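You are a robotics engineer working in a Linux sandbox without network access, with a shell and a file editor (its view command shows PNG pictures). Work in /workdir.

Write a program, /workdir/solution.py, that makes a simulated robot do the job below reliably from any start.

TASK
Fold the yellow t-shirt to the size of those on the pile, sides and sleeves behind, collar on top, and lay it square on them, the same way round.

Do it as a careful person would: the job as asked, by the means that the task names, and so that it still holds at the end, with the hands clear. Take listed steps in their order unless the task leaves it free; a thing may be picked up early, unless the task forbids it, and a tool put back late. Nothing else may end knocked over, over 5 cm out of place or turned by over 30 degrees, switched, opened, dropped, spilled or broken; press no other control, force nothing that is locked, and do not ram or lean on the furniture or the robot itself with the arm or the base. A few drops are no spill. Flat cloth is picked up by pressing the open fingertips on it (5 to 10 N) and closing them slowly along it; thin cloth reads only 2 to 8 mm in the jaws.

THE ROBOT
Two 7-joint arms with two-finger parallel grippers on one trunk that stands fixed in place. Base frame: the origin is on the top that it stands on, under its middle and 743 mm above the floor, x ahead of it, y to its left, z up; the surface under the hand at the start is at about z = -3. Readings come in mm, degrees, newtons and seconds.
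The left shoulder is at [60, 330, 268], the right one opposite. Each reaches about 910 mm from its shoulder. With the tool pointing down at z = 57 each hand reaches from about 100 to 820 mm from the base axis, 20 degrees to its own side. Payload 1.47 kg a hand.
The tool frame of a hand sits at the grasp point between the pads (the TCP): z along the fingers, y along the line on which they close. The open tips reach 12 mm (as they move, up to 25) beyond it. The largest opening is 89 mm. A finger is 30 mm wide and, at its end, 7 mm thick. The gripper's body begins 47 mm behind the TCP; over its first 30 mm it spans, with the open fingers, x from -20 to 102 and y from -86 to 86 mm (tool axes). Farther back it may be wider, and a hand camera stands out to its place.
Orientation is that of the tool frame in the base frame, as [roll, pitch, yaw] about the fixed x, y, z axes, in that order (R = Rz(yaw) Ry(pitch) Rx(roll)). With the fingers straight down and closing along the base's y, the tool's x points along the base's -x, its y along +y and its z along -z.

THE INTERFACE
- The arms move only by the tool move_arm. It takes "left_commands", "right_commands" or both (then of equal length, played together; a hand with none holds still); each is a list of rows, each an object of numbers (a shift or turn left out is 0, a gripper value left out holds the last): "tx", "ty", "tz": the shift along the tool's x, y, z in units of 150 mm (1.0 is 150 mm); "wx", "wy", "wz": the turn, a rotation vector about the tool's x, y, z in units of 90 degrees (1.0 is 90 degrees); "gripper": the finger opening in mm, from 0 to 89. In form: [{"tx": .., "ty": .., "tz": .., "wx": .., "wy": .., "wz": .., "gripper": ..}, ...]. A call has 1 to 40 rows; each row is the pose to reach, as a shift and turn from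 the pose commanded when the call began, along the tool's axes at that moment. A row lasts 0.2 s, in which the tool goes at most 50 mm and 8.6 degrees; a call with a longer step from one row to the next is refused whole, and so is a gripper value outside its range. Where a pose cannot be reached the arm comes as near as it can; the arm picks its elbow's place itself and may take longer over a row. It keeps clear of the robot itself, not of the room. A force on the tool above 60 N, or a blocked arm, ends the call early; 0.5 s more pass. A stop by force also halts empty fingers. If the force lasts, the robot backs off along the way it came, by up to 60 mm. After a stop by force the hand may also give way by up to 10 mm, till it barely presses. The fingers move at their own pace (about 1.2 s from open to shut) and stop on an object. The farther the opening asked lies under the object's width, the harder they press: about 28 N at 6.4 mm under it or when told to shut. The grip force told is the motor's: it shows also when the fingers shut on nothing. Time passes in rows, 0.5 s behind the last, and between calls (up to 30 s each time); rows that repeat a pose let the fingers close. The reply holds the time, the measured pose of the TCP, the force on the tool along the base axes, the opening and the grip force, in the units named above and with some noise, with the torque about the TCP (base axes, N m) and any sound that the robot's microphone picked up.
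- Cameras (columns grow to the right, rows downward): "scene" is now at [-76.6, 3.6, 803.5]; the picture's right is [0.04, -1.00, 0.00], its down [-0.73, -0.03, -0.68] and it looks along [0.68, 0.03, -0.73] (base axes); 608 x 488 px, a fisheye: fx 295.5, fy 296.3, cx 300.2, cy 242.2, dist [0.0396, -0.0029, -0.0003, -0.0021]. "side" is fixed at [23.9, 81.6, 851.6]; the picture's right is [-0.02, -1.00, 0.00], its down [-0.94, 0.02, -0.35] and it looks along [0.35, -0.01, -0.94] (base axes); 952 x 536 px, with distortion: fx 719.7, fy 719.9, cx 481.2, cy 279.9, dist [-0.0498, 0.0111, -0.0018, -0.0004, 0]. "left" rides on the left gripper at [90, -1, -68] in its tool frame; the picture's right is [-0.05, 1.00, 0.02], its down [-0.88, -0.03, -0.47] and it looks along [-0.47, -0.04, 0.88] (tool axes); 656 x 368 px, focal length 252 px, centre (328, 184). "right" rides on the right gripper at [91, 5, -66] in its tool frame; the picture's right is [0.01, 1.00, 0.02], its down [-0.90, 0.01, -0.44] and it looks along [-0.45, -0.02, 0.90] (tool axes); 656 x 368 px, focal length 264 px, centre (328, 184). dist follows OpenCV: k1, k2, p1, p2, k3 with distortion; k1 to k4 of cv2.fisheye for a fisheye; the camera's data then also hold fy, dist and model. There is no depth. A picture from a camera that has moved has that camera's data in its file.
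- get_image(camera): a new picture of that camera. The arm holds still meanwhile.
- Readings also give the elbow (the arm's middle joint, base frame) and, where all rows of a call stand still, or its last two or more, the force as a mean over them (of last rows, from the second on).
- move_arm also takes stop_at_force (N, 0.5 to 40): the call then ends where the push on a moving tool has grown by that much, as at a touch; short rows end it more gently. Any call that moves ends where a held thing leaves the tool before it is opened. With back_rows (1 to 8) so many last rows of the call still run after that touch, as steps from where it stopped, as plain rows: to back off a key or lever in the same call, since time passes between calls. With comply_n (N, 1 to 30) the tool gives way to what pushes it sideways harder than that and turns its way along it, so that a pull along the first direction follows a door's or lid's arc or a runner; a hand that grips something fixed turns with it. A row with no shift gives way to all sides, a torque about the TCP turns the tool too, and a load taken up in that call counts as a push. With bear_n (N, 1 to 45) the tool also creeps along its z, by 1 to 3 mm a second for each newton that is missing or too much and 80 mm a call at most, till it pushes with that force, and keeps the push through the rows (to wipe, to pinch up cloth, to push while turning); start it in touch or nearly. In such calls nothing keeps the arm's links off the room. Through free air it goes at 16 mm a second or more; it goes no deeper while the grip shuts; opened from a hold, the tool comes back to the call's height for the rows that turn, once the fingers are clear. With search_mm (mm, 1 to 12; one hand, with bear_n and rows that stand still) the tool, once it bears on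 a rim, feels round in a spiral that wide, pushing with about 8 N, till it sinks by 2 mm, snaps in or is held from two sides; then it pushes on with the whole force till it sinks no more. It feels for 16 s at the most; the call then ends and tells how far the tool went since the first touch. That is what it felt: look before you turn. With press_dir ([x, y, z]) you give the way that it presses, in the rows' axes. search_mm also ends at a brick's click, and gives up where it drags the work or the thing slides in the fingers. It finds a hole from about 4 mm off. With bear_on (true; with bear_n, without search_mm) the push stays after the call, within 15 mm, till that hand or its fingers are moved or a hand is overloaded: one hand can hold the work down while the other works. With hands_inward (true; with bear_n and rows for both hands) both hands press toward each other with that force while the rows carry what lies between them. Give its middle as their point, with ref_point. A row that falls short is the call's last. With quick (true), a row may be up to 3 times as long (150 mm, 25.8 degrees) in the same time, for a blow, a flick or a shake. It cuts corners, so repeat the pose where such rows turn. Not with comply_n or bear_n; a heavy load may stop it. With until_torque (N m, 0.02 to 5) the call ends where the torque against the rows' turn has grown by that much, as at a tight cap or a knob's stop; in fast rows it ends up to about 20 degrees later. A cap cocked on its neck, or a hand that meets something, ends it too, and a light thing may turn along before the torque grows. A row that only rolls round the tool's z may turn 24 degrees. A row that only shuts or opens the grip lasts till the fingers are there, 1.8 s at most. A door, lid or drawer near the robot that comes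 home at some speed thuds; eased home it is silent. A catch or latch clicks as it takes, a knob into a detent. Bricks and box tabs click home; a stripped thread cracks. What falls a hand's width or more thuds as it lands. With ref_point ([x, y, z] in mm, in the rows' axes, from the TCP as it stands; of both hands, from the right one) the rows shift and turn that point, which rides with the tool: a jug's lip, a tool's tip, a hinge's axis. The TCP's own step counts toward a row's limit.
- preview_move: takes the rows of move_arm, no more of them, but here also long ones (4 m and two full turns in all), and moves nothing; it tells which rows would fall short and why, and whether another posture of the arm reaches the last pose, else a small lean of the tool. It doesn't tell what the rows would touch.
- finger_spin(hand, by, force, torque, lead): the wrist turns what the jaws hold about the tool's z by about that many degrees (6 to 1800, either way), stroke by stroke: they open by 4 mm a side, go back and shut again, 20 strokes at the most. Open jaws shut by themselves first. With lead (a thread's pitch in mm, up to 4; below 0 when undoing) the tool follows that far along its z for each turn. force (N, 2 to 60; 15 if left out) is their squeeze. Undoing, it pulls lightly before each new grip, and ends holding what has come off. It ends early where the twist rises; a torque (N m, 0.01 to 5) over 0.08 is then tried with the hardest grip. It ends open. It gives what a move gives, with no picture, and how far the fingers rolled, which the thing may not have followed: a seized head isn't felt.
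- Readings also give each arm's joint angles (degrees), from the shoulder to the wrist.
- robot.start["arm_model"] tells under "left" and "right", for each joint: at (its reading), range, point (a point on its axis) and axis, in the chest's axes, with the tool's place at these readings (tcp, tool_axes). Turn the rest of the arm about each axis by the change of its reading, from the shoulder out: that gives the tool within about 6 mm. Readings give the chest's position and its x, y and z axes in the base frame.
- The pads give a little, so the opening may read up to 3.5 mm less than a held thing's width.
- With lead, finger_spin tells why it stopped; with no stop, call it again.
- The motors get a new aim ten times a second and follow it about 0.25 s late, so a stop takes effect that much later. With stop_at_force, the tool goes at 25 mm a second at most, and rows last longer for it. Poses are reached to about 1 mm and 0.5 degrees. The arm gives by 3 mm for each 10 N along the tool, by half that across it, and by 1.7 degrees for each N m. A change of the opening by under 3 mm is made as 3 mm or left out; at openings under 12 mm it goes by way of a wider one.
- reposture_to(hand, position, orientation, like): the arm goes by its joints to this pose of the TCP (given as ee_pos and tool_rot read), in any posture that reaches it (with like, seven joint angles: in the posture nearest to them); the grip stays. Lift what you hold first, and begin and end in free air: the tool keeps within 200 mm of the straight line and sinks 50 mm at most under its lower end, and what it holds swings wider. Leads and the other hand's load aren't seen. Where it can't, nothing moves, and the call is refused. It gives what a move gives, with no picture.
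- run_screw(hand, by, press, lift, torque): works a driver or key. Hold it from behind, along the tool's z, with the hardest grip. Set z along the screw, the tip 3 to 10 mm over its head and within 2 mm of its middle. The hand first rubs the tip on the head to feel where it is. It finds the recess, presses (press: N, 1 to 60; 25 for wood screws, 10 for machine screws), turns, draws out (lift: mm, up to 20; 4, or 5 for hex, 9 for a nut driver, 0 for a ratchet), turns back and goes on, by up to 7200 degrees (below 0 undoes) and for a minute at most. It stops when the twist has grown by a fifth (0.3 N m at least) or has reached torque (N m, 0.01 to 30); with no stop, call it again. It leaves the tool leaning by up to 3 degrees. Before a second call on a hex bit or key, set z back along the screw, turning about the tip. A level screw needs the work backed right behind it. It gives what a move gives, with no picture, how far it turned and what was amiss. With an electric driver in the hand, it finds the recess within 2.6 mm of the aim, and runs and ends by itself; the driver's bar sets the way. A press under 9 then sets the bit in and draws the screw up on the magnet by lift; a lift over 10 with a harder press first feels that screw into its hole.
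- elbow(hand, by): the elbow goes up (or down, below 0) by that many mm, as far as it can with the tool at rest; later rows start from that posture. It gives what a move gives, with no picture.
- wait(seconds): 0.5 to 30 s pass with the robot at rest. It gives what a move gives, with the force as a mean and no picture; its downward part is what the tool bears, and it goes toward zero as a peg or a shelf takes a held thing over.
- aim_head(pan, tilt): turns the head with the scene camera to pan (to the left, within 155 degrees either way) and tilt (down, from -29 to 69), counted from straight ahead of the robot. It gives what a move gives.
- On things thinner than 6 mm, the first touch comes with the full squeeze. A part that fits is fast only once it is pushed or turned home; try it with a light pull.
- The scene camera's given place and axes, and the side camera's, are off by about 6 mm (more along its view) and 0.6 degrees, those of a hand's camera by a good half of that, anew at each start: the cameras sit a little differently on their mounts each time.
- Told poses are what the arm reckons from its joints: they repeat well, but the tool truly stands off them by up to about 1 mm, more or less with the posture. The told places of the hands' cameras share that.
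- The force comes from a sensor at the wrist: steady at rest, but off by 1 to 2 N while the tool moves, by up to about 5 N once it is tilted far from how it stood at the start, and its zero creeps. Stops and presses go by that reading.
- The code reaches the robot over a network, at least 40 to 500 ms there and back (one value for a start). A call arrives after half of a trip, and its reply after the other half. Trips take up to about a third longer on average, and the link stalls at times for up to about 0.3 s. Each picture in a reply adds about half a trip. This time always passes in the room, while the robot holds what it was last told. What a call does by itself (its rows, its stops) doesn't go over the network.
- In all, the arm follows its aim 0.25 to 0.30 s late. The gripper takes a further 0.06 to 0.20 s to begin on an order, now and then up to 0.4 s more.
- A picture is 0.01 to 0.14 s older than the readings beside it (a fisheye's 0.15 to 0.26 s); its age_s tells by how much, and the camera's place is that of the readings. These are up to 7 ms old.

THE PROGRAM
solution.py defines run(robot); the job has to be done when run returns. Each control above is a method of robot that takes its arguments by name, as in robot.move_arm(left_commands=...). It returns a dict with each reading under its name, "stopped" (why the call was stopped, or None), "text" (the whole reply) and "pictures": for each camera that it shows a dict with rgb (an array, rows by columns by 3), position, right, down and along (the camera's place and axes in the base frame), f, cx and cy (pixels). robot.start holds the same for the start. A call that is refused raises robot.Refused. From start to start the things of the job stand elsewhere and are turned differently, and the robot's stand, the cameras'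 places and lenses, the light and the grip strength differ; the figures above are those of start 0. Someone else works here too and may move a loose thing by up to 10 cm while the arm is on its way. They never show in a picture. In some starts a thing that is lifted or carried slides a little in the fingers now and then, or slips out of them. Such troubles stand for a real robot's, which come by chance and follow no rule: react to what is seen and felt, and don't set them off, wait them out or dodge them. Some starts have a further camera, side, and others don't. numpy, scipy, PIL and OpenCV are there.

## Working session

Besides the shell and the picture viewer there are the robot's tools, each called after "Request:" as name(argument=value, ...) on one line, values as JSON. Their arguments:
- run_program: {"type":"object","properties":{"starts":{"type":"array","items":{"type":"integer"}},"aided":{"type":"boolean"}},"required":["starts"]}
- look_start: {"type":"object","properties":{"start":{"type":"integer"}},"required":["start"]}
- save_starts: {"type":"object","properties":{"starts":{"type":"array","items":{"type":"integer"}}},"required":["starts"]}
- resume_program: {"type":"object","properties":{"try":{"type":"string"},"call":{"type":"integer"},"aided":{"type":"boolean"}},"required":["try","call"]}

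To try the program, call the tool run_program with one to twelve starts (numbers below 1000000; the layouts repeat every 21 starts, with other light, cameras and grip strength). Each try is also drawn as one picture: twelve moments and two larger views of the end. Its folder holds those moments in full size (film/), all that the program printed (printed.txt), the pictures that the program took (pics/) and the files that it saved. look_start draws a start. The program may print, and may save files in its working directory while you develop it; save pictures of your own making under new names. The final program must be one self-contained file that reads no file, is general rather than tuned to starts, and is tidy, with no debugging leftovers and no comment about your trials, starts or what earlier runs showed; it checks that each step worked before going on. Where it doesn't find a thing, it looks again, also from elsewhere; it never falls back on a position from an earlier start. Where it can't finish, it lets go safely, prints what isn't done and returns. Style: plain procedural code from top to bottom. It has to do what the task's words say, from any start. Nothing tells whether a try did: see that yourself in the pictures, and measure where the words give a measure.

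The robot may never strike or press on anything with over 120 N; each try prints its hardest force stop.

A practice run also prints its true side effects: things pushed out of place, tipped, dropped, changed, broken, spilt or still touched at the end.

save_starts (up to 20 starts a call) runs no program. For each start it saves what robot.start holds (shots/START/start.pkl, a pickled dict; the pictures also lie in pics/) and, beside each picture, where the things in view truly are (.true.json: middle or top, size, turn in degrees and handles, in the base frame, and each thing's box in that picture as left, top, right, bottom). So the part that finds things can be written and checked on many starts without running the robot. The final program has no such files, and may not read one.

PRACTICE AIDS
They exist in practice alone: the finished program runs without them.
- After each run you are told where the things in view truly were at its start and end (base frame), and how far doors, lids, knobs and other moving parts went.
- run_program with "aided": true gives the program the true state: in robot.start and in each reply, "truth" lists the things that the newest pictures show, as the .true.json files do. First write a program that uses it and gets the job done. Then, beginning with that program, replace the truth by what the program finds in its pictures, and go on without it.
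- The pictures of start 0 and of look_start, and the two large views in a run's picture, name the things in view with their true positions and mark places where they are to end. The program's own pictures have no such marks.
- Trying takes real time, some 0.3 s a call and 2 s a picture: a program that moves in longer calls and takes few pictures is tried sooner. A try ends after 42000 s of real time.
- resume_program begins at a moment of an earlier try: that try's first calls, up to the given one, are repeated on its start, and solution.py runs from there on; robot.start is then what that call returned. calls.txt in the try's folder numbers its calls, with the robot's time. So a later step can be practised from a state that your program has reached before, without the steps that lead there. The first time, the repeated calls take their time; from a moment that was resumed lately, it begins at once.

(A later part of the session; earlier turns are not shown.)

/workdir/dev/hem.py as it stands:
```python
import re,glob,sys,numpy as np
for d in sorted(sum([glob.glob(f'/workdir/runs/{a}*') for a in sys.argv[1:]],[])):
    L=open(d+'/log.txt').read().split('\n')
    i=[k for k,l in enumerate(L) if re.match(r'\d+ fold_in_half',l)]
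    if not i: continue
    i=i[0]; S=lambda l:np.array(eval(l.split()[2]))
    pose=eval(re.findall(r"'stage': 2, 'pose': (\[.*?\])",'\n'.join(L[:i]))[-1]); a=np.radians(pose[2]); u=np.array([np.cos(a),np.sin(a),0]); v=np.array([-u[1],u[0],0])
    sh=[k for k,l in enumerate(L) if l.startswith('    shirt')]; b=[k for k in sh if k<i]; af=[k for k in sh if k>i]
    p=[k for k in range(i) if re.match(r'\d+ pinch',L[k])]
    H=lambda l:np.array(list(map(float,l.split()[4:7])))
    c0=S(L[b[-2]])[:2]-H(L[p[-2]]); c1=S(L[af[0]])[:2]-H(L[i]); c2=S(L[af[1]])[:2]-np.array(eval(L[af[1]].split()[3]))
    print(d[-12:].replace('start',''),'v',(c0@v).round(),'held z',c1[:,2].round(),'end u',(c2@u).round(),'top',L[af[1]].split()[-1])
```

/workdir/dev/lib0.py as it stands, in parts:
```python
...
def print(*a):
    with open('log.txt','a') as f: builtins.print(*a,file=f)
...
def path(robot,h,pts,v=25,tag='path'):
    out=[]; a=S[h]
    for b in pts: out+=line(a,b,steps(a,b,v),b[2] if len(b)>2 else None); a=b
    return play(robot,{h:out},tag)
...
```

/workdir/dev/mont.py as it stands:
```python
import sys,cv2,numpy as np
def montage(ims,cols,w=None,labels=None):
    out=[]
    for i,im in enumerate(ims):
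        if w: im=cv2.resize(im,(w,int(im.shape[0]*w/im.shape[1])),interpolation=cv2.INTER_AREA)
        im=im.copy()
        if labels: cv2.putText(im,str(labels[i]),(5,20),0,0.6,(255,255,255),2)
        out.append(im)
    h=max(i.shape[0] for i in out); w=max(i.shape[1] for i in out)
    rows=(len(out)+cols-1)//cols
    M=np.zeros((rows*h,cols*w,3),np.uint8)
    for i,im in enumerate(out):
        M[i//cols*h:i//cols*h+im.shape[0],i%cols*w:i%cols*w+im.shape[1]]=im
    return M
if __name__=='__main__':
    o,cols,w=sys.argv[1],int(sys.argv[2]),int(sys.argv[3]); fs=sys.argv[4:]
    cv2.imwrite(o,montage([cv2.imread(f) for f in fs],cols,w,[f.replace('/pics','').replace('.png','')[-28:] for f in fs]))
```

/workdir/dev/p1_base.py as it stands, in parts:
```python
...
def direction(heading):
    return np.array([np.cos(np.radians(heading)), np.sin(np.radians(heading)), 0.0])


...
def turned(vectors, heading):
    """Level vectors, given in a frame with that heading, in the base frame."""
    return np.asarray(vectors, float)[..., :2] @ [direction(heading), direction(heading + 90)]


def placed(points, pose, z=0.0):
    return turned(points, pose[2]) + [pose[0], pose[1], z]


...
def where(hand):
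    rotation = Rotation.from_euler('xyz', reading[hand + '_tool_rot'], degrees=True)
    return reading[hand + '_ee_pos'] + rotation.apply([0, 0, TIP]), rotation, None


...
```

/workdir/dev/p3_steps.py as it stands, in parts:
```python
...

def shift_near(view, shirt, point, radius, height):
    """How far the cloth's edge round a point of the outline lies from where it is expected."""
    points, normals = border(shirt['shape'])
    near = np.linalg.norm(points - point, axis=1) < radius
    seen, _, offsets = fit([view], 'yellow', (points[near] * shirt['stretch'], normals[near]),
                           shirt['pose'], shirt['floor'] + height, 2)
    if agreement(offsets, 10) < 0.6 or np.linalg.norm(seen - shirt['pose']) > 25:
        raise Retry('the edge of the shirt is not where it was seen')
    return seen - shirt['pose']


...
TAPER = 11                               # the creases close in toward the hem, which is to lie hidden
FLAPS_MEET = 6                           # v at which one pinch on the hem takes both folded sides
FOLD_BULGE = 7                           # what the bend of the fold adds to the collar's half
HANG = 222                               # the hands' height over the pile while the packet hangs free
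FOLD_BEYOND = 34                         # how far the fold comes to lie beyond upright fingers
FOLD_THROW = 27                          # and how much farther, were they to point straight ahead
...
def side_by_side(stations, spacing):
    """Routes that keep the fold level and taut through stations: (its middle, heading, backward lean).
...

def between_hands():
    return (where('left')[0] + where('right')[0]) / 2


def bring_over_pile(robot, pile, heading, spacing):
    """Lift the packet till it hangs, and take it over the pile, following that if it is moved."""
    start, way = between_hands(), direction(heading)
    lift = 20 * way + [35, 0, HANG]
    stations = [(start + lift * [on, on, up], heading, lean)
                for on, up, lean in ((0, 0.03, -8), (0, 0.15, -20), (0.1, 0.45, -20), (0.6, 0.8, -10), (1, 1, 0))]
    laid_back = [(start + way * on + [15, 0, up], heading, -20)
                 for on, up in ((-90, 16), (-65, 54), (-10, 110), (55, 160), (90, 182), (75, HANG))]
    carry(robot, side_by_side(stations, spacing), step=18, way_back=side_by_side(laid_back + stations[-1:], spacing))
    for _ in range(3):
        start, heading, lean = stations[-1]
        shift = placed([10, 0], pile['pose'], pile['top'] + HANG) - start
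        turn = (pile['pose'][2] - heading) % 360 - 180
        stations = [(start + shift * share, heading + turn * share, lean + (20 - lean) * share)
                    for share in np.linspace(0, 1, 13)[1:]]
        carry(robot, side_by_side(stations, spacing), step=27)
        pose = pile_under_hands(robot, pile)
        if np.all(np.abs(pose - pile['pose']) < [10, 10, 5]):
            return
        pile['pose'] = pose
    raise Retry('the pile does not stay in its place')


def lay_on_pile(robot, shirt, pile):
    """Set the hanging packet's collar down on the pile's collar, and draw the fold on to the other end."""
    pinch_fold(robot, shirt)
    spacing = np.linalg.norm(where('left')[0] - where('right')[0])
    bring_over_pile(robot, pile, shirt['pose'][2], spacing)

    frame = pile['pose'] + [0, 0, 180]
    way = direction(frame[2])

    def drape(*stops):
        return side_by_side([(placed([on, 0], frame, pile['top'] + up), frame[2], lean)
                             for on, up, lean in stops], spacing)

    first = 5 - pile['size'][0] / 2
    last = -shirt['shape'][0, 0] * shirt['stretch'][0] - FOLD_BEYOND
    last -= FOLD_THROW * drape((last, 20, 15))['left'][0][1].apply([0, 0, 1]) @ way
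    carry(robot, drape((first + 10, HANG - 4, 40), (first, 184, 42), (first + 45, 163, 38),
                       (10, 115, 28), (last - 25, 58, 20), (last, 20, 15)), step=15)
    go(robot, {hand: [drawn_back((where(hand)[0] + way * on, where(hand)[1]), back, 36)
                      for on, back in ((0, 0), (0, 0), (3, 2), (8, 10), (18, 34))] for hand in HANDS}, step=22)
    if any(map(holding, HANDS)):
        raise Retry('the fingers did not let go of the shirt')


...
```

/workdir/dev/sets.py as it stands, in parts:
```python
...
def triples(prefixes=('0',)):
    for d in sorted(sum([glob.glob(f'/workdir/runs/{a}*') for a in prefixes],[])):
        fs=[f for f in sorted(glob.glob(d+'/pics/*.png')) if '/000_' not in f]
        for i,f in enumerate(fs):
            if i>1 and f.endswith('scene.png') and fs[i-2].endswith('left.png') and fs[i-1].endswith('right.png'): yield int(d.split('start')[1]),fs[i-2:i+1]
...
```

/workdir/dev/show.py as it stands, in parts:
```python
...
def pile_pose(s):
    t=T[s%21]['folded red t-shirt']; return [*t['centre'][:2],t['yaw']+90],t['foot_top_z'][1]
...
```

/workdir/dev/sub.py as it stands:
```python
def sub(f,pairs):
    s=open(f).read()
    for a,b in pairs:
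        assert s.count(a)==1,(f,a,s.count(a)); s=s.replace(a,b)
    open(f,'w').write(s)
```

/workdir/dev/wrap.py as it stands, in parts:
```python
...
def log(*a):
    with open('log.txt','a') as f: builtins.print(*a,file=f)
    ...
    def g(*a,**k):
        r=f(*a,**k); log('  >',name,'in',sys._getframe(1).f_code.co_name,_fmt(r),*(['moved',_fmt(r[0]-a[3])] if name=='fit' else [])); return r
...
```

Request:
run_program(starts=[107,114,1062,1049,1030,1008,1054,1035,1002,1015,1024,1076], aided=true)

```text
start 107: the program ran to its end; ended at 194 s after 100 calls; force stops 0; side effects: none; picture: runs/025_start107/film.png
truly, at the start (base frame, mm): yellow t-shirt middle [266.0, -44.0, -3.0], its own corners (two of the hem, then the upper outer ends) [[34.0, 122.0, -3.0], [350.0, 228.0, -3.0], [541.0, -73.0, -2.0], [63.0, -233.0, -2.0]], the middle of its top edge [330.0, -237.0, -3.0], 100% lying open; folded red t-shirt middle [276.0, 415.0, 26.0], turned 90.0 degrees; folded grey t-shirt middle [266.0, 413.0, 5.0], turned 87.0 degrees
truly, at the end (base frame, mm): yellow t-shirt middle [286.0, 416.0, 50.0], its own corners (two of the hem, then the upper outer ends) [[197.0, 389.0, 56.0], [192.0, 441.0, 53.0], [251.0, 364.0, 56.0], [246.0, 475.0, 49.0]], the middle of its top edge [177.0, 408.0, 41.0], 25% lying open; folded red t-shirt middle [283.0, 415.0, 26.0], turned 91.0 degrees; folded grey t-shirt middle [267.0, 413.0, 5.0], turned 87.0 degrees; shallow box middle [323.0, -478.0, 25.0], turned 99.0 degrees

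start 114: the program ran to its end; ended at 179 s after 94 calls; force stops 0; side effects: none; picture: runs/025_start114/film.png
truly, at the start (base frame, mm): yellow t-shirt middle [316.0, 33.0, 2.0], its own corners (two of the hem, then the upper outer ends) [[146.0, 262.0, 1.0], [479.0, 267.0, 2.0], [570.0, -78.0, 2.0], [66.0, -86.0, 2.0]], the middle of its top edge [320.0, -170.0, 1.0], 100% lying open; folded red t-shirt middle [417.0, 418.0, 31.0], turned 98.0 degrees; folded grey t-shirt middle [408.0, 413.0, 9.0], turned 95.0 degrees
truly, at the end (base frame, mm): yellow t-shirt middle [415.0, 431.0, 55.0], its own corners (two of the hem, then the upper outer ends) [[327.0, 384.0, 47.0], [310.0, 454.0, 48.0], [381.0, 377.0, 61.0], [364.0, 484.0, 55.0]], the middle of its top edge [302.0, 421.0, 43.0], 26% lying open; folded red t-shirt middle [412.0, 417.0, 31.0], turned 98.0 degrees; folded grey t-shirt middle [408.0, 413.0, 9.0], turned 95.0 degrees; shallow box middle [342.0, -441.0, 29.0], turned 106.0 degrees

start 1062: the program ran to its end; ended at 174 s after 97 calls; force stops 0; side effects: none; picture: runs/025_start1062/film.png
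truly, at the start (base frame, mm): yellow t-shirt middle [297.0, -25.0, -4.0], its own corners (two of the hem, then the upper outer ends) [[99.0, 181.0, -5.0], [429.0, 228.0, -4.0], [563.0, -103.0, -4.0], [63.0, -174.0, -4.0]], the middle of its top edge [325.0, -225.0, -5.0], 100% lying open; folded red t-shirt middle [353.0, 407.0, 25.0], turned 90.0 degrees; shallow box middle [287.0, -521.0, 23.0], turned 81.0 degrees; folded grey t-shirt middle [343.0, 406.0, 3.0], turned 88.0 degrees
truly, at the end (base frame, mm): yellow t-shirt middle [369.0, 408.0, 50.0], its own corners (two of the hem, then the upper outer ends) [[266.0, 368.0, 41.0], [292.0, 458.0, 45.0], [340.0, 348.0, 53.0], [326.0, 480.0, 49.0]], the middle of its top edge [256.0, 401.0, 37.0], 25% lying open; folded red t-shirt middle [353.0, 407.0, 25.0], turned 90.0 degrees; folded grey t-shirt middle [343.0, 406.0, 3.0], turned 88.0 degrees

start 1049: the program ran to its end; ended at 180 s after 97 calls; force stops 0; side effects: none; picture: runs/025_start1049/film.png
truly, at the start (base frame, mm): yellow t-shirt middle [276.0, -1.0, 0.0], its own corners (two of the hem, then the upper outer ends) [[107.0, 229.0, 0.0], [440.0, 233.0, 0.0], [530.0, -112.0, 1.0], [25.0, -118.0, 1.0]], the middle of its top edge [279.0, -203.0, 0.0], 100% lying open; folded red t-shirt middle [304.0, 371.0, 29.0], turned 63.0 degrees; folded grey t-shirt middle [295.0, 367.0, 8.0], turned 61.0 degrees; shallow box middle [304.0, -511.0, 28.0], turned 85.0 degrees
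truly, at the end (base frame, mm): yellow t-shirt middle [309.0, 369.0, 54.0], its own corners (two of the hem, then the upper outer ends) [[220.0, 394.0, 45.0], [250.0, 432.0, 49.0], [234.0, 347.0, 63.0], [289.0, 437.0, 57.0]], the middle of its top edge [210.0, 411.0, 41.0], 26% lying open; folded red t-shirt middle [304.0, 371.0, 29.0], turned 63.0 degrees; folded grey t-shirt middle [295.0, 367.0, 8.0], turned 61.0 degrees; shallow box middle [304.0, -511.0, 28.0], turned 85.0 degrees

start 1030: the program ran to its end; ended at 177 s after 94 calls; force stops 0; side effects: none; picture: runs/025_start1030/film.png
truly, at the start (base frame, mm): yellow t-shirt middle [294.0, -56.0, -6.0], its own corners (two of the hem, then the upper outer ends) [[141.0, 185.0, -7.0], [473.0, 166.0, -6.0], [539.0, -185.0, -6.0], [35.0, -155.0, -6.0]], the middle of its top edge [282.0, -258.0, -7.0], 100% lying open; shallow box middle [294.0, -457.0, 22.0], turned 39.0 degrees; folded red t-shirt middle [400.0, 322.0, 23.0], turned 91.0 degrees; folded grey t-shirt middle [388.0, 317.0, 2.0], turned 89.0 degrees
truly, at the end (base frame, mm): yellow t-shirt middle [413.0, 326.0, 47.0], its own corners (two of the hem, then the upper outer ends) [[311.0, 296.0, 38.0], [313.0, 352.0, 44.0], [383.0, 282.0, 51.0], [365.0, 376.0, 52.0]], the middle of its top edge [305.0, 318.0, 37.0], 24% lying open; folded red t-shirt middle [400.0, 322.0, 23.0], turned 91.0 degrees; folded grey t-shirt middle [389.0, 317.0, 2.0], turned 89.0 degrees; shallow box middle [294.0, -457.0, 22.0], turned 39.0 degrees

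start 1008: the program ran to its end; ended at 184 s after 99 calls; force stops 0; side effects: none; picture: runs/025_start1008/film.png
truly, at the start (base frame, mm): yellow t-shirt middle [273.0, 17.0, -1.0], its own corners (two of the hem, then the upper outer ends) [[81.0, 227.0, -2.0], [411.0, 267.0, -1.0], [537.0, -67.0, -1.0], [36.0, -126.0, 0.0]], the middle of its top edge [297.0, -184.0, -2.0], 100% lying open; folded red t-shirt middle [411.0, 396.0, 28.0], turned 103.0 degrees; folded grey t-shirt middle [401.0, 384.0, 7.0], turned 100.0 degrees; shallow box middle [323.0, -403.0, 27.0], turned 136.0 degrees
truly, at the end (base frame, mm): yellow t-shirt middle [427.0, 401.0, 53.0], its own corners (two of the hem, then the upper outer ends) [[340.0, 350.0, 46.0], [327.0, 418.0, 43.0], [395.0, 339.0, 57.0], [379.0, 457.0, 53.0]], the middle of its top edge [321.0, 360.0, 40.0], 25% lying open; folded red t-shirt middle [411.0, 396.0, 28.0], turned 103.0 degrees; folded grey t-shirt middle [401.0, 384.0, 7.0], turned 100.0 degrees; shallow box middle [323.0, -403.0, 27.0], turned 136.0 degrees

start 1054: the program ran to its end; ended at 181 s after 97 calls; force stops 0; side effects: none; picture: runs/025_start1054/film.png
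truly, at the start (base frame, mm): yellow t-shirt middle [279.0, -59.0, -6.0], its own corners (two of the hem, then the upper outer ends) [[101.0, 164.0, -6.0], [434.0, 181.0, -6.0], [537.0, -161.0, -5.0], [33.0, -186.0, -5.0]], the middle of its top edge [289.0, -261.0, -6.0], 100% lying open; shallow box middle [322.0, -472.0, 22.0], turned 45.0 degrees; folded red t-shirt middle [289.0, 400.0, 23.0], turned 86.0 degrees; folded grey t-shirt middle [278.0, 403.0, 2.0], turned 83.0 degrees
truly, at the end (base frame, mm): yellow t-shirt middle [316.0, 406.0, 48.0], its own corners (two of the hem, then the upper outer ends) [[202.0, 391.0, 44.0], [218.0, 442.0, 55.0], [269.0, 382.0, 52.0], [304.0, 486.0, 47.0]], the middle of its top edge [206.0, 413.0, 51.0], 24% lying open; folded red t-shirt middle [289.0, 400.0, 23.0], turned 86.0 degrees; folded grey t-shirt middle [278.0, 403.0, 2.0], turned 83.0 degrees; shallow box middle [322.0, -472.0, 22.0], turned 45.0 degrees

start 1035: the program ran to its end; ended at 176 s after 97 calls; force stops 0; side effects: none; picture: runs/025_start1035/film.png
truly, at the start (base frame, mm): yellow t-shirt middle [289.0, -36.0, 0.0], its own corners (two of the hem, then the upper outer ends) [[133.0, 202.0, 0.0], [465.0, 188.0, 0.0], [536.0, -161.0, 1.0], [32.0, -140.0, 1.0]], the middle of its top edge [281.0, -239.0, 0.0], 100% lying open; shallow box middle [324.0, -490.0, 28.0], turned 98.0 degrees; folded red t-shirt middle [289.0, 369.0, 29.0], turned 83.0 degrees; folded grey t-shirt middle [279.0, 372.0, 8.0], turned 81.0 degrees
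truly, at the end (base frame, mm): yellow t-shirt middle [307.0, 368.0, 54.0], its own corners (two of the hem, then the upper outer ends) [[206.0, 348.0, 57.0], [210.0, 383.0, 55.0], [263.0, 327.0, 59.0], [280.0, 426.0, 50.0]], the middle of its top edge [198.0, 367.0, 51.0], 24% lying open; folded red t-shirt middle [290.0, 369.0, 29.0], turned 84.0 degrees; folded grey t-shirt middle [279.0, 372.0, 8.0], turned 81.0 degrees; shallow box middle [324.0, -490.0, 28.0], turned 98.0 degrees

start 1002: the program ran to its end; ended at 188 s after 93 calls; force stops 0; side effects: none; picture: runs/025_start1002/film.png
truly, at the start (base frame, mm): yellow t-shirt middle [294.0, -41.0, -1.0], its own corners (two of the hem, then the upper outer ends) [[66.0, 131.0, -2.0], [384.0, 230.0, -1.0], [569.0, -75.0, -1.0], [87.0, -225.0, -1.0]], the middle of its top edge [354.0, -234.0, -2.0], 100% lying open; folded red t-shirt middle [310.0, 405.0, 28.0], turned 101.0 degrees; folded grey t-shirt middle [298.0, 396.0, 7.0], turned 99.0 degrees; shallow box middle [351.0, -393.0, 27.0], turned 81.0 degrees
truly, at the end (base frame, mm): yellow t-shirt middle [325.0, 410.0, 51.0], its own corners (two of the hem, then the upper outer ends) [[235.0, 354.0, 46.0], [213.0, 424.0, 45.0], [295.0, 343.0, 53.0], [267.0, 454.0, 50.0]], the middle of its top edge [219.0, 383.0, 42.0], 26% lying open; shallow box middle [351.0, -393.0, 27.0], turned 81.0 degrees; folded red t-shirt middle [310.0, 405.0, 28.0], turned 101.0 degrees; folded grey t-shirt middle [299.0, 396.0, 7.0], turned 99.0 degrees

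start 1015: the program ran to its end; ended at 182 s after 97 calls; force stops 0; side effects: none; picture: runs/025_start1015/film.png
truly, at the start (base frame, mm): yellow t-shirt middle [323.0, -20.0, 2.0], its own corners (two of the hem, then the upper outer ends) [[145.0, 204.0, 1.0], [478.0, 219.0, 2.0], [580.0, -123.0, 2.0], [76.0, -146.0, 2.0]], the middle of its top edge [332.0, -223.0, 1.0], 100% lying open; shallow box middle [351.0, -418.0, 29.0], turned 71.0 degrees; folded red t-shirt middle [267.0, 391.0, 30.0], turned 100.0 degrees; folded grey t-shirt middle [255.0, 382.0, 9.0], turned 97.0 degrees
truly, at the end (base frame, mm): yellow t-shirt middle [276.0, 395.0, 56.0], its own corners (two of the hem, then the upper outer ends) [[183.0, 367.0, 54.0], [166.0, 412.0, 44.0], [252.0, 326.0, 68.0], [221.0, 442.0, 58.0]], the middle of its top edge [171.0, 375.0, 47.0], 24% lying open; shallow box middle [351.0, -418.0, 29.0], turned 71.0 degrees; folded red t-shirt middle [267.0, 391.0, 30.0], turned 100.0 degrees; folded grey t-shirt middle [255.0, 382.0, 9.0], turned 97.0 degrees

start 1024: the program ran to its end; ended at 248 s after 125 calls; force stops 0; side effects: none; picture: runs/025_start1024/film.png
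truly, at the start (base frame, mm): yellow t-shirt middle [297.0, -78.0, -1.0], its own corners (two of the hem, then the upper outer ends) [[129.0, 154.0, -2.0], [462.0, 155.0, -1.0], [549.0, -191.0, 0.0], [45.0, -193.0, -1.0]], the middle of its top edge [298.0, -280.0, -2.0], 100% lying open; folded red t-shirt middle [303.0, 389.0, 28.0], turned 120.0 degrees; folded grey t-shirt middle [298.0, 384.0, 7.0], turned 117.0 degrees; shallow box middle [293.0, -497.0, 27.0], turned 74.0 degrees
truly, at the end (base frame, mm): yellow t-shirt middle [320.0, 401.0, 53.0], its own corners (two of the hem, then the upper outer ends) [[257.0, 318.0, 53.0], [207.0, 395.0, 44.0], [318.0, 321.0, 64.0], [257.0, 450.0, 51.0]], the middle of its top edge [226.0, 343.0, 42.0], 25% lying open; folded red t-shirt middle [303.0, 389.0, 28.0], turned 120.0 degrees; folded grey t-shirt middle [298.0, 384.0, 7.0], turned 117.0 degrees; shallow box middle [293.0, -497.0, 27.0], turned 74.0 degrees
A step failed: forced.

start 1076: the program ran to its end; ended at 302 s after 126 calls; force stops 0; side effects: none; picture: runs/025_start1076/film.png
truly, at the start (base frame, mm): yellow t-shirt middle [276.0, -64.0, -5.0], its own corners (two of the hem, then the upper outer ends) [[93.0, 155.0, -5.0], [425.0, 180.0, -5.0], [536.0, -159.0, -4.0], [33.0, -196.0, -4.0]], the middle of its top edge [291.0, -266.0, -5.0], 100% lying open; folded red t-shirt middle [292.0, 389.0, 24.0], turned 116.0 degrees; folded grey t-shirt middle [284.0, 381.0, 3.0], turned 114.0 degrees; shallow box middle [321.0, -473.0, 23.0], turned 50.0 degrees
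truly, at the end (base frame, mm): yellow t-shirt middle [302.0, 392.0, 50.0], its own corners (two of the hem, then the upper outer ends) [[243.0, 311.0, 56.0], [190.0, 382.0, 41.0], [275.0, 345.0, 53.0], [218.0, 414.0, 53.0]], the middle of its top edge [209.0, 338.0, 42.0], 23% lying open; folded red t-shirt middle [292.0, 389.0, 24.0], turned 116.0 degrees; folded grey t-shirt middle [284.0, 381.0, 3.0], turned 114.0 degrees; shallow box middle [321.0, -473.0, 23.0], turned 50.0 degrees
A step failed: forced.
```

```bash
cd /workdir/dev; python show.py 025 2>&1 | tail -12; python hem.py 025
```

```text
1002 fold -123 collar 110 v -95..100 size 233x195 fill 0.87 turn -7 H10/50/90/99 [20 26 30 32] sd 4.4
1008 fold -118 collar 114 v -98..90 size 232x188 fill 0.87 turn 0 H10/50/90/99 [22 30 44 52] sd 8.7
1015 fold -112 collar 109 v -91..87 size 221x178 fill 0.90 turn -2 H10/50/90/99 [22 28 36 38] sd 5.1
1024 fold -118 collar 96 v -87..89 size 214x176 fill 0.90 turn -2 H10/50/90/99 [10 20 32 38] sd 7.9
1030 fold -114 collar 102 v -94..86 size 216x180 fill 0.89 turn -4 H10/50/90/99 [22 28 34 38] sd 5.2
1035 fold -115 collar 99 v -88..91 size 214x179 fill 0.77 turn -4 H10/50/90/99 [22 26 36 38] sd 4.8
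1049 fold -107 collar 106 v -85..100 size 213x185 fill 0.86 turn -1 H10/50/90/99 [22 26 32 40] sd 4.9
1054 fold -128 collar 97 v -97..75 size 225x172 fill 0.89 turn -1 H10/50/90/99 [18 24 34 42] sd 6.9
1062 fold -123 collar 109 v -87..97 size 232x184 fill 0.88 turn 0 H10/50/90/99 [22 32 40 48] sd 7.1
107 fold -111 collar 118 v -89..96 size 229x185 fill 0.88 turn -5 H10/50/90/99 [18 24 28 30] sd 3.9
1076 fold -110 collar 108 v -84..99 size 218x183 fill 0.87 turn -2 H10/50/90/99 [20 26 34 42] sd 6.1
114 fold -101 collar 128 v -111..85 size 229x196 fill 0.89 turn 0 H10/50/90/99 [24 32 36 42] sd 5.2
25_1002 v [-4. 14.] held z [-2.  0.] end u [3. 8.] top 33
25_1008 v [-7. 11.] held z [-2.  3.] end u [6. 9.] top 35
25_1015 v [-8. 11.] held z [ 5. -5.] end u [9. 4.] top 55
25_1024 v [-1. 17.] held z [3. 0.] end u [16. 18.] top 35
25_1030 v [-6. 14.] held z [-2. -1.] end u [ 5. -4.] top 32
25_1035 v [ 1. 16.] held z [-4. -9.] end u [9. 2.] top 40
25_1049 v [-3.  8.] held z [ -3. -12.] end u [ 9. -8.] top 43
25_1054 v [-0. 28.] held z [-1. -1.] end u [19. 23.] top 34
25_1062 v [-0. 24.] held z [  1. -42.] end u [  9. -38.] top 53
025_107 v [-3. 12.] held z [-1.  3.] end u [ 7. 11.] top 31
25_1076 v [-5.  9.] held z [-1.  2.] end u [12. 13.] top 30
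025_114 v [-10.  17.] held z [4. 1.] end u [6. 5.] top 33
```

View /workdir/dev/m1.png

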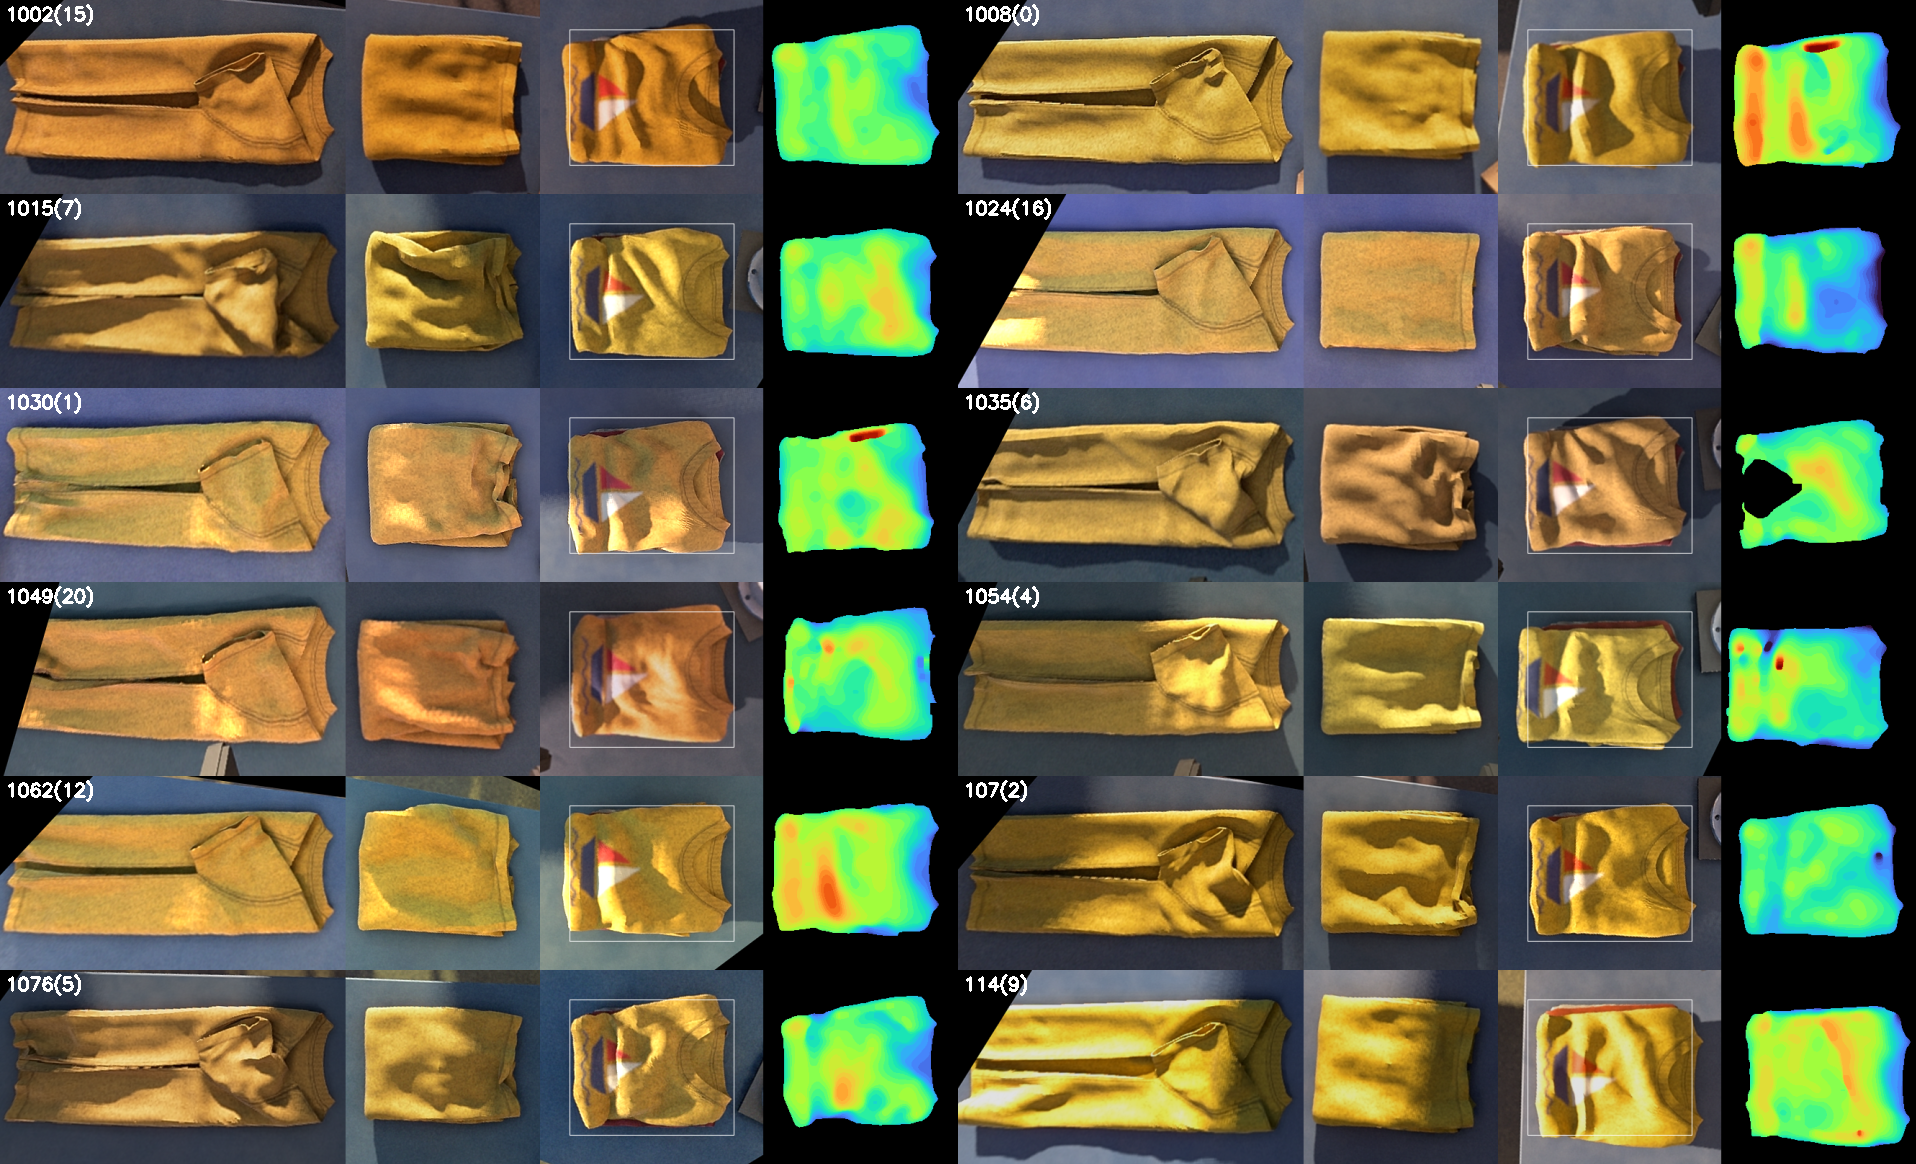

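```bash
cd /workdir/dev; cat > hem2.py <<'E'
from off import *; import sys
A=[];B=[]
for d in sorted(sum([glob.glob(f'/workdir/runs/{a}*') for a in sys.argv[1:]],[])):
    X=open(d+'/log.txt').read(); L=X.split('\n'); s=int(d.split('start')[1])
    i=[k for k,l in enumerate(L) if "'stage': 2, 'pose'" in l][-1]; pose=eval(re.findall(r"'pose': (\[.*?\])",L[i])[0])
    c=np.array(eval([l for l in L[:i] if l.startswith('    shirt')][-1].split()[2]))[:2]; v=direction(pose[2]+90)
    mv=eval([l for l in L[i:] if 'shift_near' in l][1].split('moved')[1])
    A.append([*((c-[*pose[:2],0])@v),np.dot(mv,v)])
    m=re.findall(r"measure_pile in run (.*)",X); f=re.findall(r"fit in faults_on_pile \[(\[.*?\])",X); u=re.findall(r"pile_under_hands in \w+ (.*)",X)
    if f:
        m=eval(m[-1]); tp=pile_pose(s)[0]; rel=lambda p,q:np.r_[turned(np.subtract(p,q)[:2],-q[2])[:2],(p[2]-q[2]+180)%360-180]
        e=[l for l in L if l.startswith('    shirt')][-1].split(); 
        B.append([s,*rel(m['pose'],tp),*m['size'],*rel(eval(u[-1]),tp)[:2],*rel(eval(f[-1]),m['pose']),*rel(eval(e[1]),tp)[:2],*rel(eval(e[3]),tp)[:2]])
A=np.array(A); g=A[:,:2].mean(1); print('gap centre vs lookout fit',g.mean().round(1),g.std().round(1),'vs close fit',(g-A[:,2]).mean().round(1),(g-A[:,2]).std().round(1),'gap',np.percentile(A[:,1]-A[:,0],[0,50,100]).round())
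B=np.array(B); print('start | pile-truth u v h, size | under | end-pile u v h | centre-truth | neck-truth')
for b in B:
    if b[0] in(114,1054,1024,1035,98): print(b.round().astype(int).tolist())
print(B.mean(0).round(1).tolist()); print(B.std(0).round(1).tolist())
E
python hem2.py 018 025
```

```text
Traceback (most recent call last):
  File "/workdir/dev/hem2.py", line 11, in <module>
    m=eval(m[-1]); tp=pile_pose(s)[0]; rel=lambda p,q:np.r_[turned(np.subtract(p,q)[:2],-q[2])[:2],(p[2]-q[2]+180)%360-180]
                      ^^^^^^^^^
NameError: name 'pile_pose' is not defined. Did you mean: 'true_pose'?
```

```bash
cd /workdir/dev; sed -i 's/^from off import \*/from show import */; s/rel=lambda p,q:np.r_\[turned(np.subtract(p,q)\[:2\]/rel=lambda p,q:np.r_[turned(np.subtract(p[:2],q[:2])/' hem2.py; python hem2.py 018 025; grep -A40 "'stage': 3, 'pose'" ../runs/025_start1054/log.txt | grep -E "fit in|pinch t|bring|lay_on|shirt \[" | cut -c1-170 | sed -n '1,22p'
```

```text
gap centre vs lookout fit 7.1 4.1 vs close fit 9.3 3.5 gap [11. 15. 27.]
start | pile-truth u v h, size | under | end-pile u v h | centre-truth | neck-truth
[98, -1, -1, 1, 219, 175, -2, -2, -13, 0, 0, -26, -1, 82, 0]
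[1024, -1, 2, 1, 216, 172, 1, 1, -8, -2, 0, -21, -2, 90, 1]
[1035, 1, 0, 1, 221, 177, 1, -1, -6, 3, 4, -18, -1, 90, 13]
[1054, 0, -3, 0, 216, 174, 1, -3, -13, -7, -2, -27, -8, 84, -7]
[114, 2, 1, 0, 224, 180, 3, -1, 11, -14, 0, 0, -13, 113, -19]
[489.8, 1.0, -0.3, 0.9, 219.9, 176.2, 1.2, -1.4, -2.8, 1.0, 0.8, -13.6, 0.0, 95.9, 5.6]
[461.5, 1.6, 1.7, 0.4, 2.6, 1.9, 1.4, 1.4, 4.9, 4.9, 1.7, 5.9, 4.3, 6.0, 9.0]
  > fit in fit_pile [[289.1, 402.9, 176.3], [0.982, 0.994], 'n122/122 a0.98 a5=0.93 [-16,3]'] moved [-0.9, 2.9, 2.3]
  > fit in fit_pile [[297.9, 402.1, 354.9], [0.973, 0.999], 'n122/122 a0.98 a5=0.61 [-16,9]'] moved [7.9, 2.1, 0.9]
  > fit in measure_packet [[410.5, -153.7, 267.0], [1.057, 0.897], 'n120/120 a0.97 a5=0.79 [-14,14]'] moved [4.8, -3.5, 0.2]
  > fit in shift_near [[410.0, -156.7, 267.0], [1.0, 1.0], 'n24/24 a1.00 a5=0.92 [-9,1]'] moved [-0.6, -3.0, 0.0]
  > fit in shift_near [[401.3, -154.8, 267.0], [1.0, 1.0], 'n21/24 a1.00 a5=1.00 [-3,4]'] moved [-9.2, -1.1, 0.0]
76 pinch t=137(674) l 478 -56 27.8 F0 -0 0.2 w50.0 e246 | r 334 -48 24.3 F-0 -0 0.0 w50.3 e191 
    shirt [410,-136,5] [[404,-254,-6],[418,-259,-2],[375,-161,1],[483,-159,6]] [405,-235,-7] 29
77 pinch t=139(715) l 478 -58 19.9 F-1 2 6.9 w50.3 e249 | r 336 -46 20.5 F-2 1 6.4 w51.1 e198 
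    shirt [411,-136,5] [[403,-253,-6],[417,-259,-2],[375,-161,1],[483,-159,6]] [405,-234,-7] 29
78 pinch t=142(782) l 477 -83 24.9 F-2 1 7.3 w8.1 e250 | r 336 -72 21.1 F-2 -0 8.1 w7.8 e176 
    shirt [411,-142,4] [[403,-256,-6],[416,-261,-3],[376,-164,1],[484,-162,6]] [404,-237,-7] 32
79 bring_over_pile t=146(868) l 511 -103 241.0 F-0 -0 -0.5 w7.8 e242 | r 368 -97 242.5 F0 -0 -0.1 w7.0 e-65 
    shirt [448,-111,151] [[434,-131,36],[470,-126,33],[422,-107,111],[523,-121,134]] [450,-101,43] 244
80 bring_over_pile t=152(999) l 289 469 278.4 F0 -1 -0.4 w7.0 e-16 | r 282 329 276.1 F0 -0 -0.3 w6.7 e200 
    shirt [280,410,185] [[292,390,64],[287,435,67],[271,386,143],[286,487,172]] [260,416,80] 283
  > fit in pile_under_hands [[288.2, 403.0, 175.0], [1.0, 1.0], 'n75/119 a0.99 a5=0.92 [-12,3]'] moved [-0.907, 0.169, -1.371]
  > pile_under_hands in bring_over_pile [288.2, 403.0, 175.0]
83 lay_on_pile t=159(1165) l 386 464 77.2 F-0 -1 0.9 w7.0 e133 | r 377 322 75.4 F-1 0 0.3 w6.7 e245 
    shirt [314,407,48] [[203,391,46],[220,442,55],[269,382,52],[305,486,47]] [208,413,52] 82
84 lay_on_pile t=162(1201) l 413 465 109.6 F0 -1 0.0 w35.9 e135 | r 402 308 106.2 F0 -0 -0.3 w35.5 e250 
    shirt [316,406,48] [[202,391,44],[219,442,55],[269,382,52],[304,486,47]] [206,413,51] 70
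    shirt [316,406,48] [[202,391,44],[218,442,55],[269,382,52],[304,486,47]] [206,413,51] 70
```

```bash
cd /workdir/dev; cat > reg.py <<'E'
from show import *; import sys
B=[]
for d in sorted(sum([glob.glob(f'/workdir/runs/{a}*') for a in sys.argv[1:]],[])):
    X=open(d+'/log.txt').read(); L=X.split('\n'); s=int(d.split('start')[1])
    m=re.findall(r"measure_pile in run (.*)",X); f=re.findall(r"fit in faults_on_pile \[(\[.*?\]), (\[.*?\])",X)
    if not f: continue
    m=eval(m[-1]); tp=pile_pose(s)[0]; rel=lambda p,q:np.r_[turned(np.subtract(p[:2],q[:2]),-q[2])[:2],(p[2]-q[2]+180)%360-180]
    e=[l for l in L if l.startswith('    shirt')][-1].split(); fr=np.add(m['pose'],[0,0,180]); pk=eval(re.findall(r"measure_packet in run (.*)",X)[-1])
    fw=side_by_side([(placed([70,0],fr,58),fr[2],15)],140)['left'][0][1].apply([0,0,1])@direction(fr[2])
    r=rel(eval(f[-1][0]),m['pose']); c=rel(eval(e[1]),tp); n=rel(eval(e[3]),tp); k=-4*('/018' in d)
    B.append([s%21,fr[2]-360,100*fw,pk['stretch'][0]*m['size'][0],eval(f[-1][1])[0]*m['size'][0],r[0],r[1]+k,r[2],c[0],c[1]+k,n[0],n[1]+k,float(e[4])-m['top']])
B=np.array(B); print('lay head fwd | Lpk Lend | u v h | cu cv | nu nv top')
for b in B[np.argsort(B[:,2])]: print(*['%4d'%round(x) for x in b])
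print(*['%4.0f'%x for x in B.mean(0)])
E
python reg.py 018 019 025
```

```text
lay head fwd | Lpk Lend | u v h | cu cv | nu nv top
   6   -6  -26  226  231   -2   -2   -1  -11   -2   99   -1   30
  20  -26  -26  221  220   -5    7    3  -16    3   92   20   34
   4   -3  -26  230  222    0    3    1  -11    1   97    4   32
  20  -26  -26  217  220    3    1    0   -5    0  102    7   35
   4   -4  -26  228  224  -13   -7   -2  -27   -8   84   -7   36
   6   -6  -26  217  217   -6    3    4  -18   -1   90   13   40
   1    2  -26  224  222   -3   -6   -2   -9   -6   95   -9   34
  18  -25  -26  220  223   -5    5    3  -13    2   96   16   33
   6   -5  -26  224  226   -2    6    4  -12    4   97   22   32
   1    3  -26  212  217   -3   -2    2  -13   -4   95    2   36
   7   11  -26  223  232   -1   -4    0   -8   -2  104   -6   39
   7   11  -26  216  221   -1   -2    0  -10   -2   97   -1   36
   2    1  -26  220  225   -1    0    2  -10   -1   99    7   33
  13    7  -26  221  226   -2   -4   -1  -11   -2   98   -5   34
  14   -2  -26  226  220  -13   -4    0  -26   -5   82   -4   34
  10   15  -26  222  227   -1   -3    1  -11   -3   98    2   32
  12    1  -22  225  230   -6    0    1  -16   -1   97    6   42
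  12    1  -21  222  225    2    0    0   -6   -3   99   11   34
  15   12  -16  227  224   -5    1    0  -19    0   93    4   35
  15   12  -14  223  224   -7   -2    3  -16   -2   94    4   33
  11   21   -7  220  220   -1    2    0  -11    0   97    5   42
   5   27   -2  218  217   -2    5    3  -10    2   97    9   44
   5   27   -2  223  231    5   -2   -2   -4   -4  109   -4   33
   8   12    0  216  222   -3    1    1  -14   -1   95    8   37
  16   31    7  218  221   -3   -1    3  -14    1   96   10   45
  16   31    7  217  217   -8   -2    0  -21   -2   90    1   44
  16   31    7  223  228    0    0    3   -8   -1  101    4   33
   0   14   17  226  225   -6   -1    2  -22   -3   92    7   41
   0   14   19  223  225   -4    2    3  -17   -1   96   15   45
   9    8   21  222  225   11  -14    0    0  -13  113  -19   34
  19   26   34  233  213   -2   -7   -2  -16   -4   96   -7   46
  17   36   37  226  225    3    1   -1  -10    1  102   -5   42
  17   36   37  231  220   -6   -2    2  -19   -3   92    3   54
   3   41   45  225  233    9    2    1    1   -1  117    4   36
  10   10   -8  223  223   -2   -1    1  -13   -2   97    3   37
```

```bash
cd /workdir/dev; python - <<'E'
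from sub import sub
sub('p3_steps.py',[("FLAPS_MEET = 6  ","FLAPS_MEET = 10 "),("FOLD_BEYOND = 34","FOLD_BEYOND = 37"),("first = 5 - pile","first = 2 - pile")])
E
python t4.py 2>&1 | grep -E ":|Error|Retry" | cut -c1-160
cat p1_base.py p2_vision.py p3_steps.py > ../solution.py; python - <<'E'
import ast,re,collections
src=open('/workdir/solution.py').read(); t=ast.parse(src)
loads=collections.Counter(n.id for n in ast.walk(t) if isinstance(n,ast.Name) and isinstance(n.ctx,ast.Load))
for n in t.body:
    names=[n.name] if isinstance(n,(ast.FunctionDef,ast.ClassDef)) else [x.id for tt in getattr(n,'targets',[]) for x in ast.walk(tt) if isinstance(x,ast.Name)]
    for k in names:
        if loads[k]<1: print('unused',k)
    if isinstance(n,ast.FunctionDef):
        L={x.id for x in ast.walk(n) if isinstance(x,ast.Name) and isinstance(x.ctx,ast.Load)}
        for k in {x.id for x in ast.walk(n) if isinstance(x,ast.Name) and isinstance(x.ctx,ast.Store)}|{a.arg for a in n.args.args}:
            if k not in L and k!='_': print('unused local',n.name,k)
print(loads['between_hands'],max(map(len,src.split('\n'))),src.count('\n'))
E
python - <<'E'
from sub import sub
sub('p3_steps.py',[('''def between_hands():
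    return (where('left')[0] + where('right')[0]) / 2


''',''),("start, way = between_hands(), direction(heading)","start, way = (where('left')[0] + where('right')[0]) / 2, direction(heading)")])
E
cat p1_base.py p2_vision.py p3_steps.py > ../solution.py; python -c "import sys; sys.path.insert(0,'/workdir'); sys.dont_write_bytecode=True; import solution"; mkdir -p v4; cp p[123]_*.py v4/
```

```text
3 -80 Lbring_ov356: elb-86 Llay_on_p380: elb-89 []
unused run
1 120 811
```

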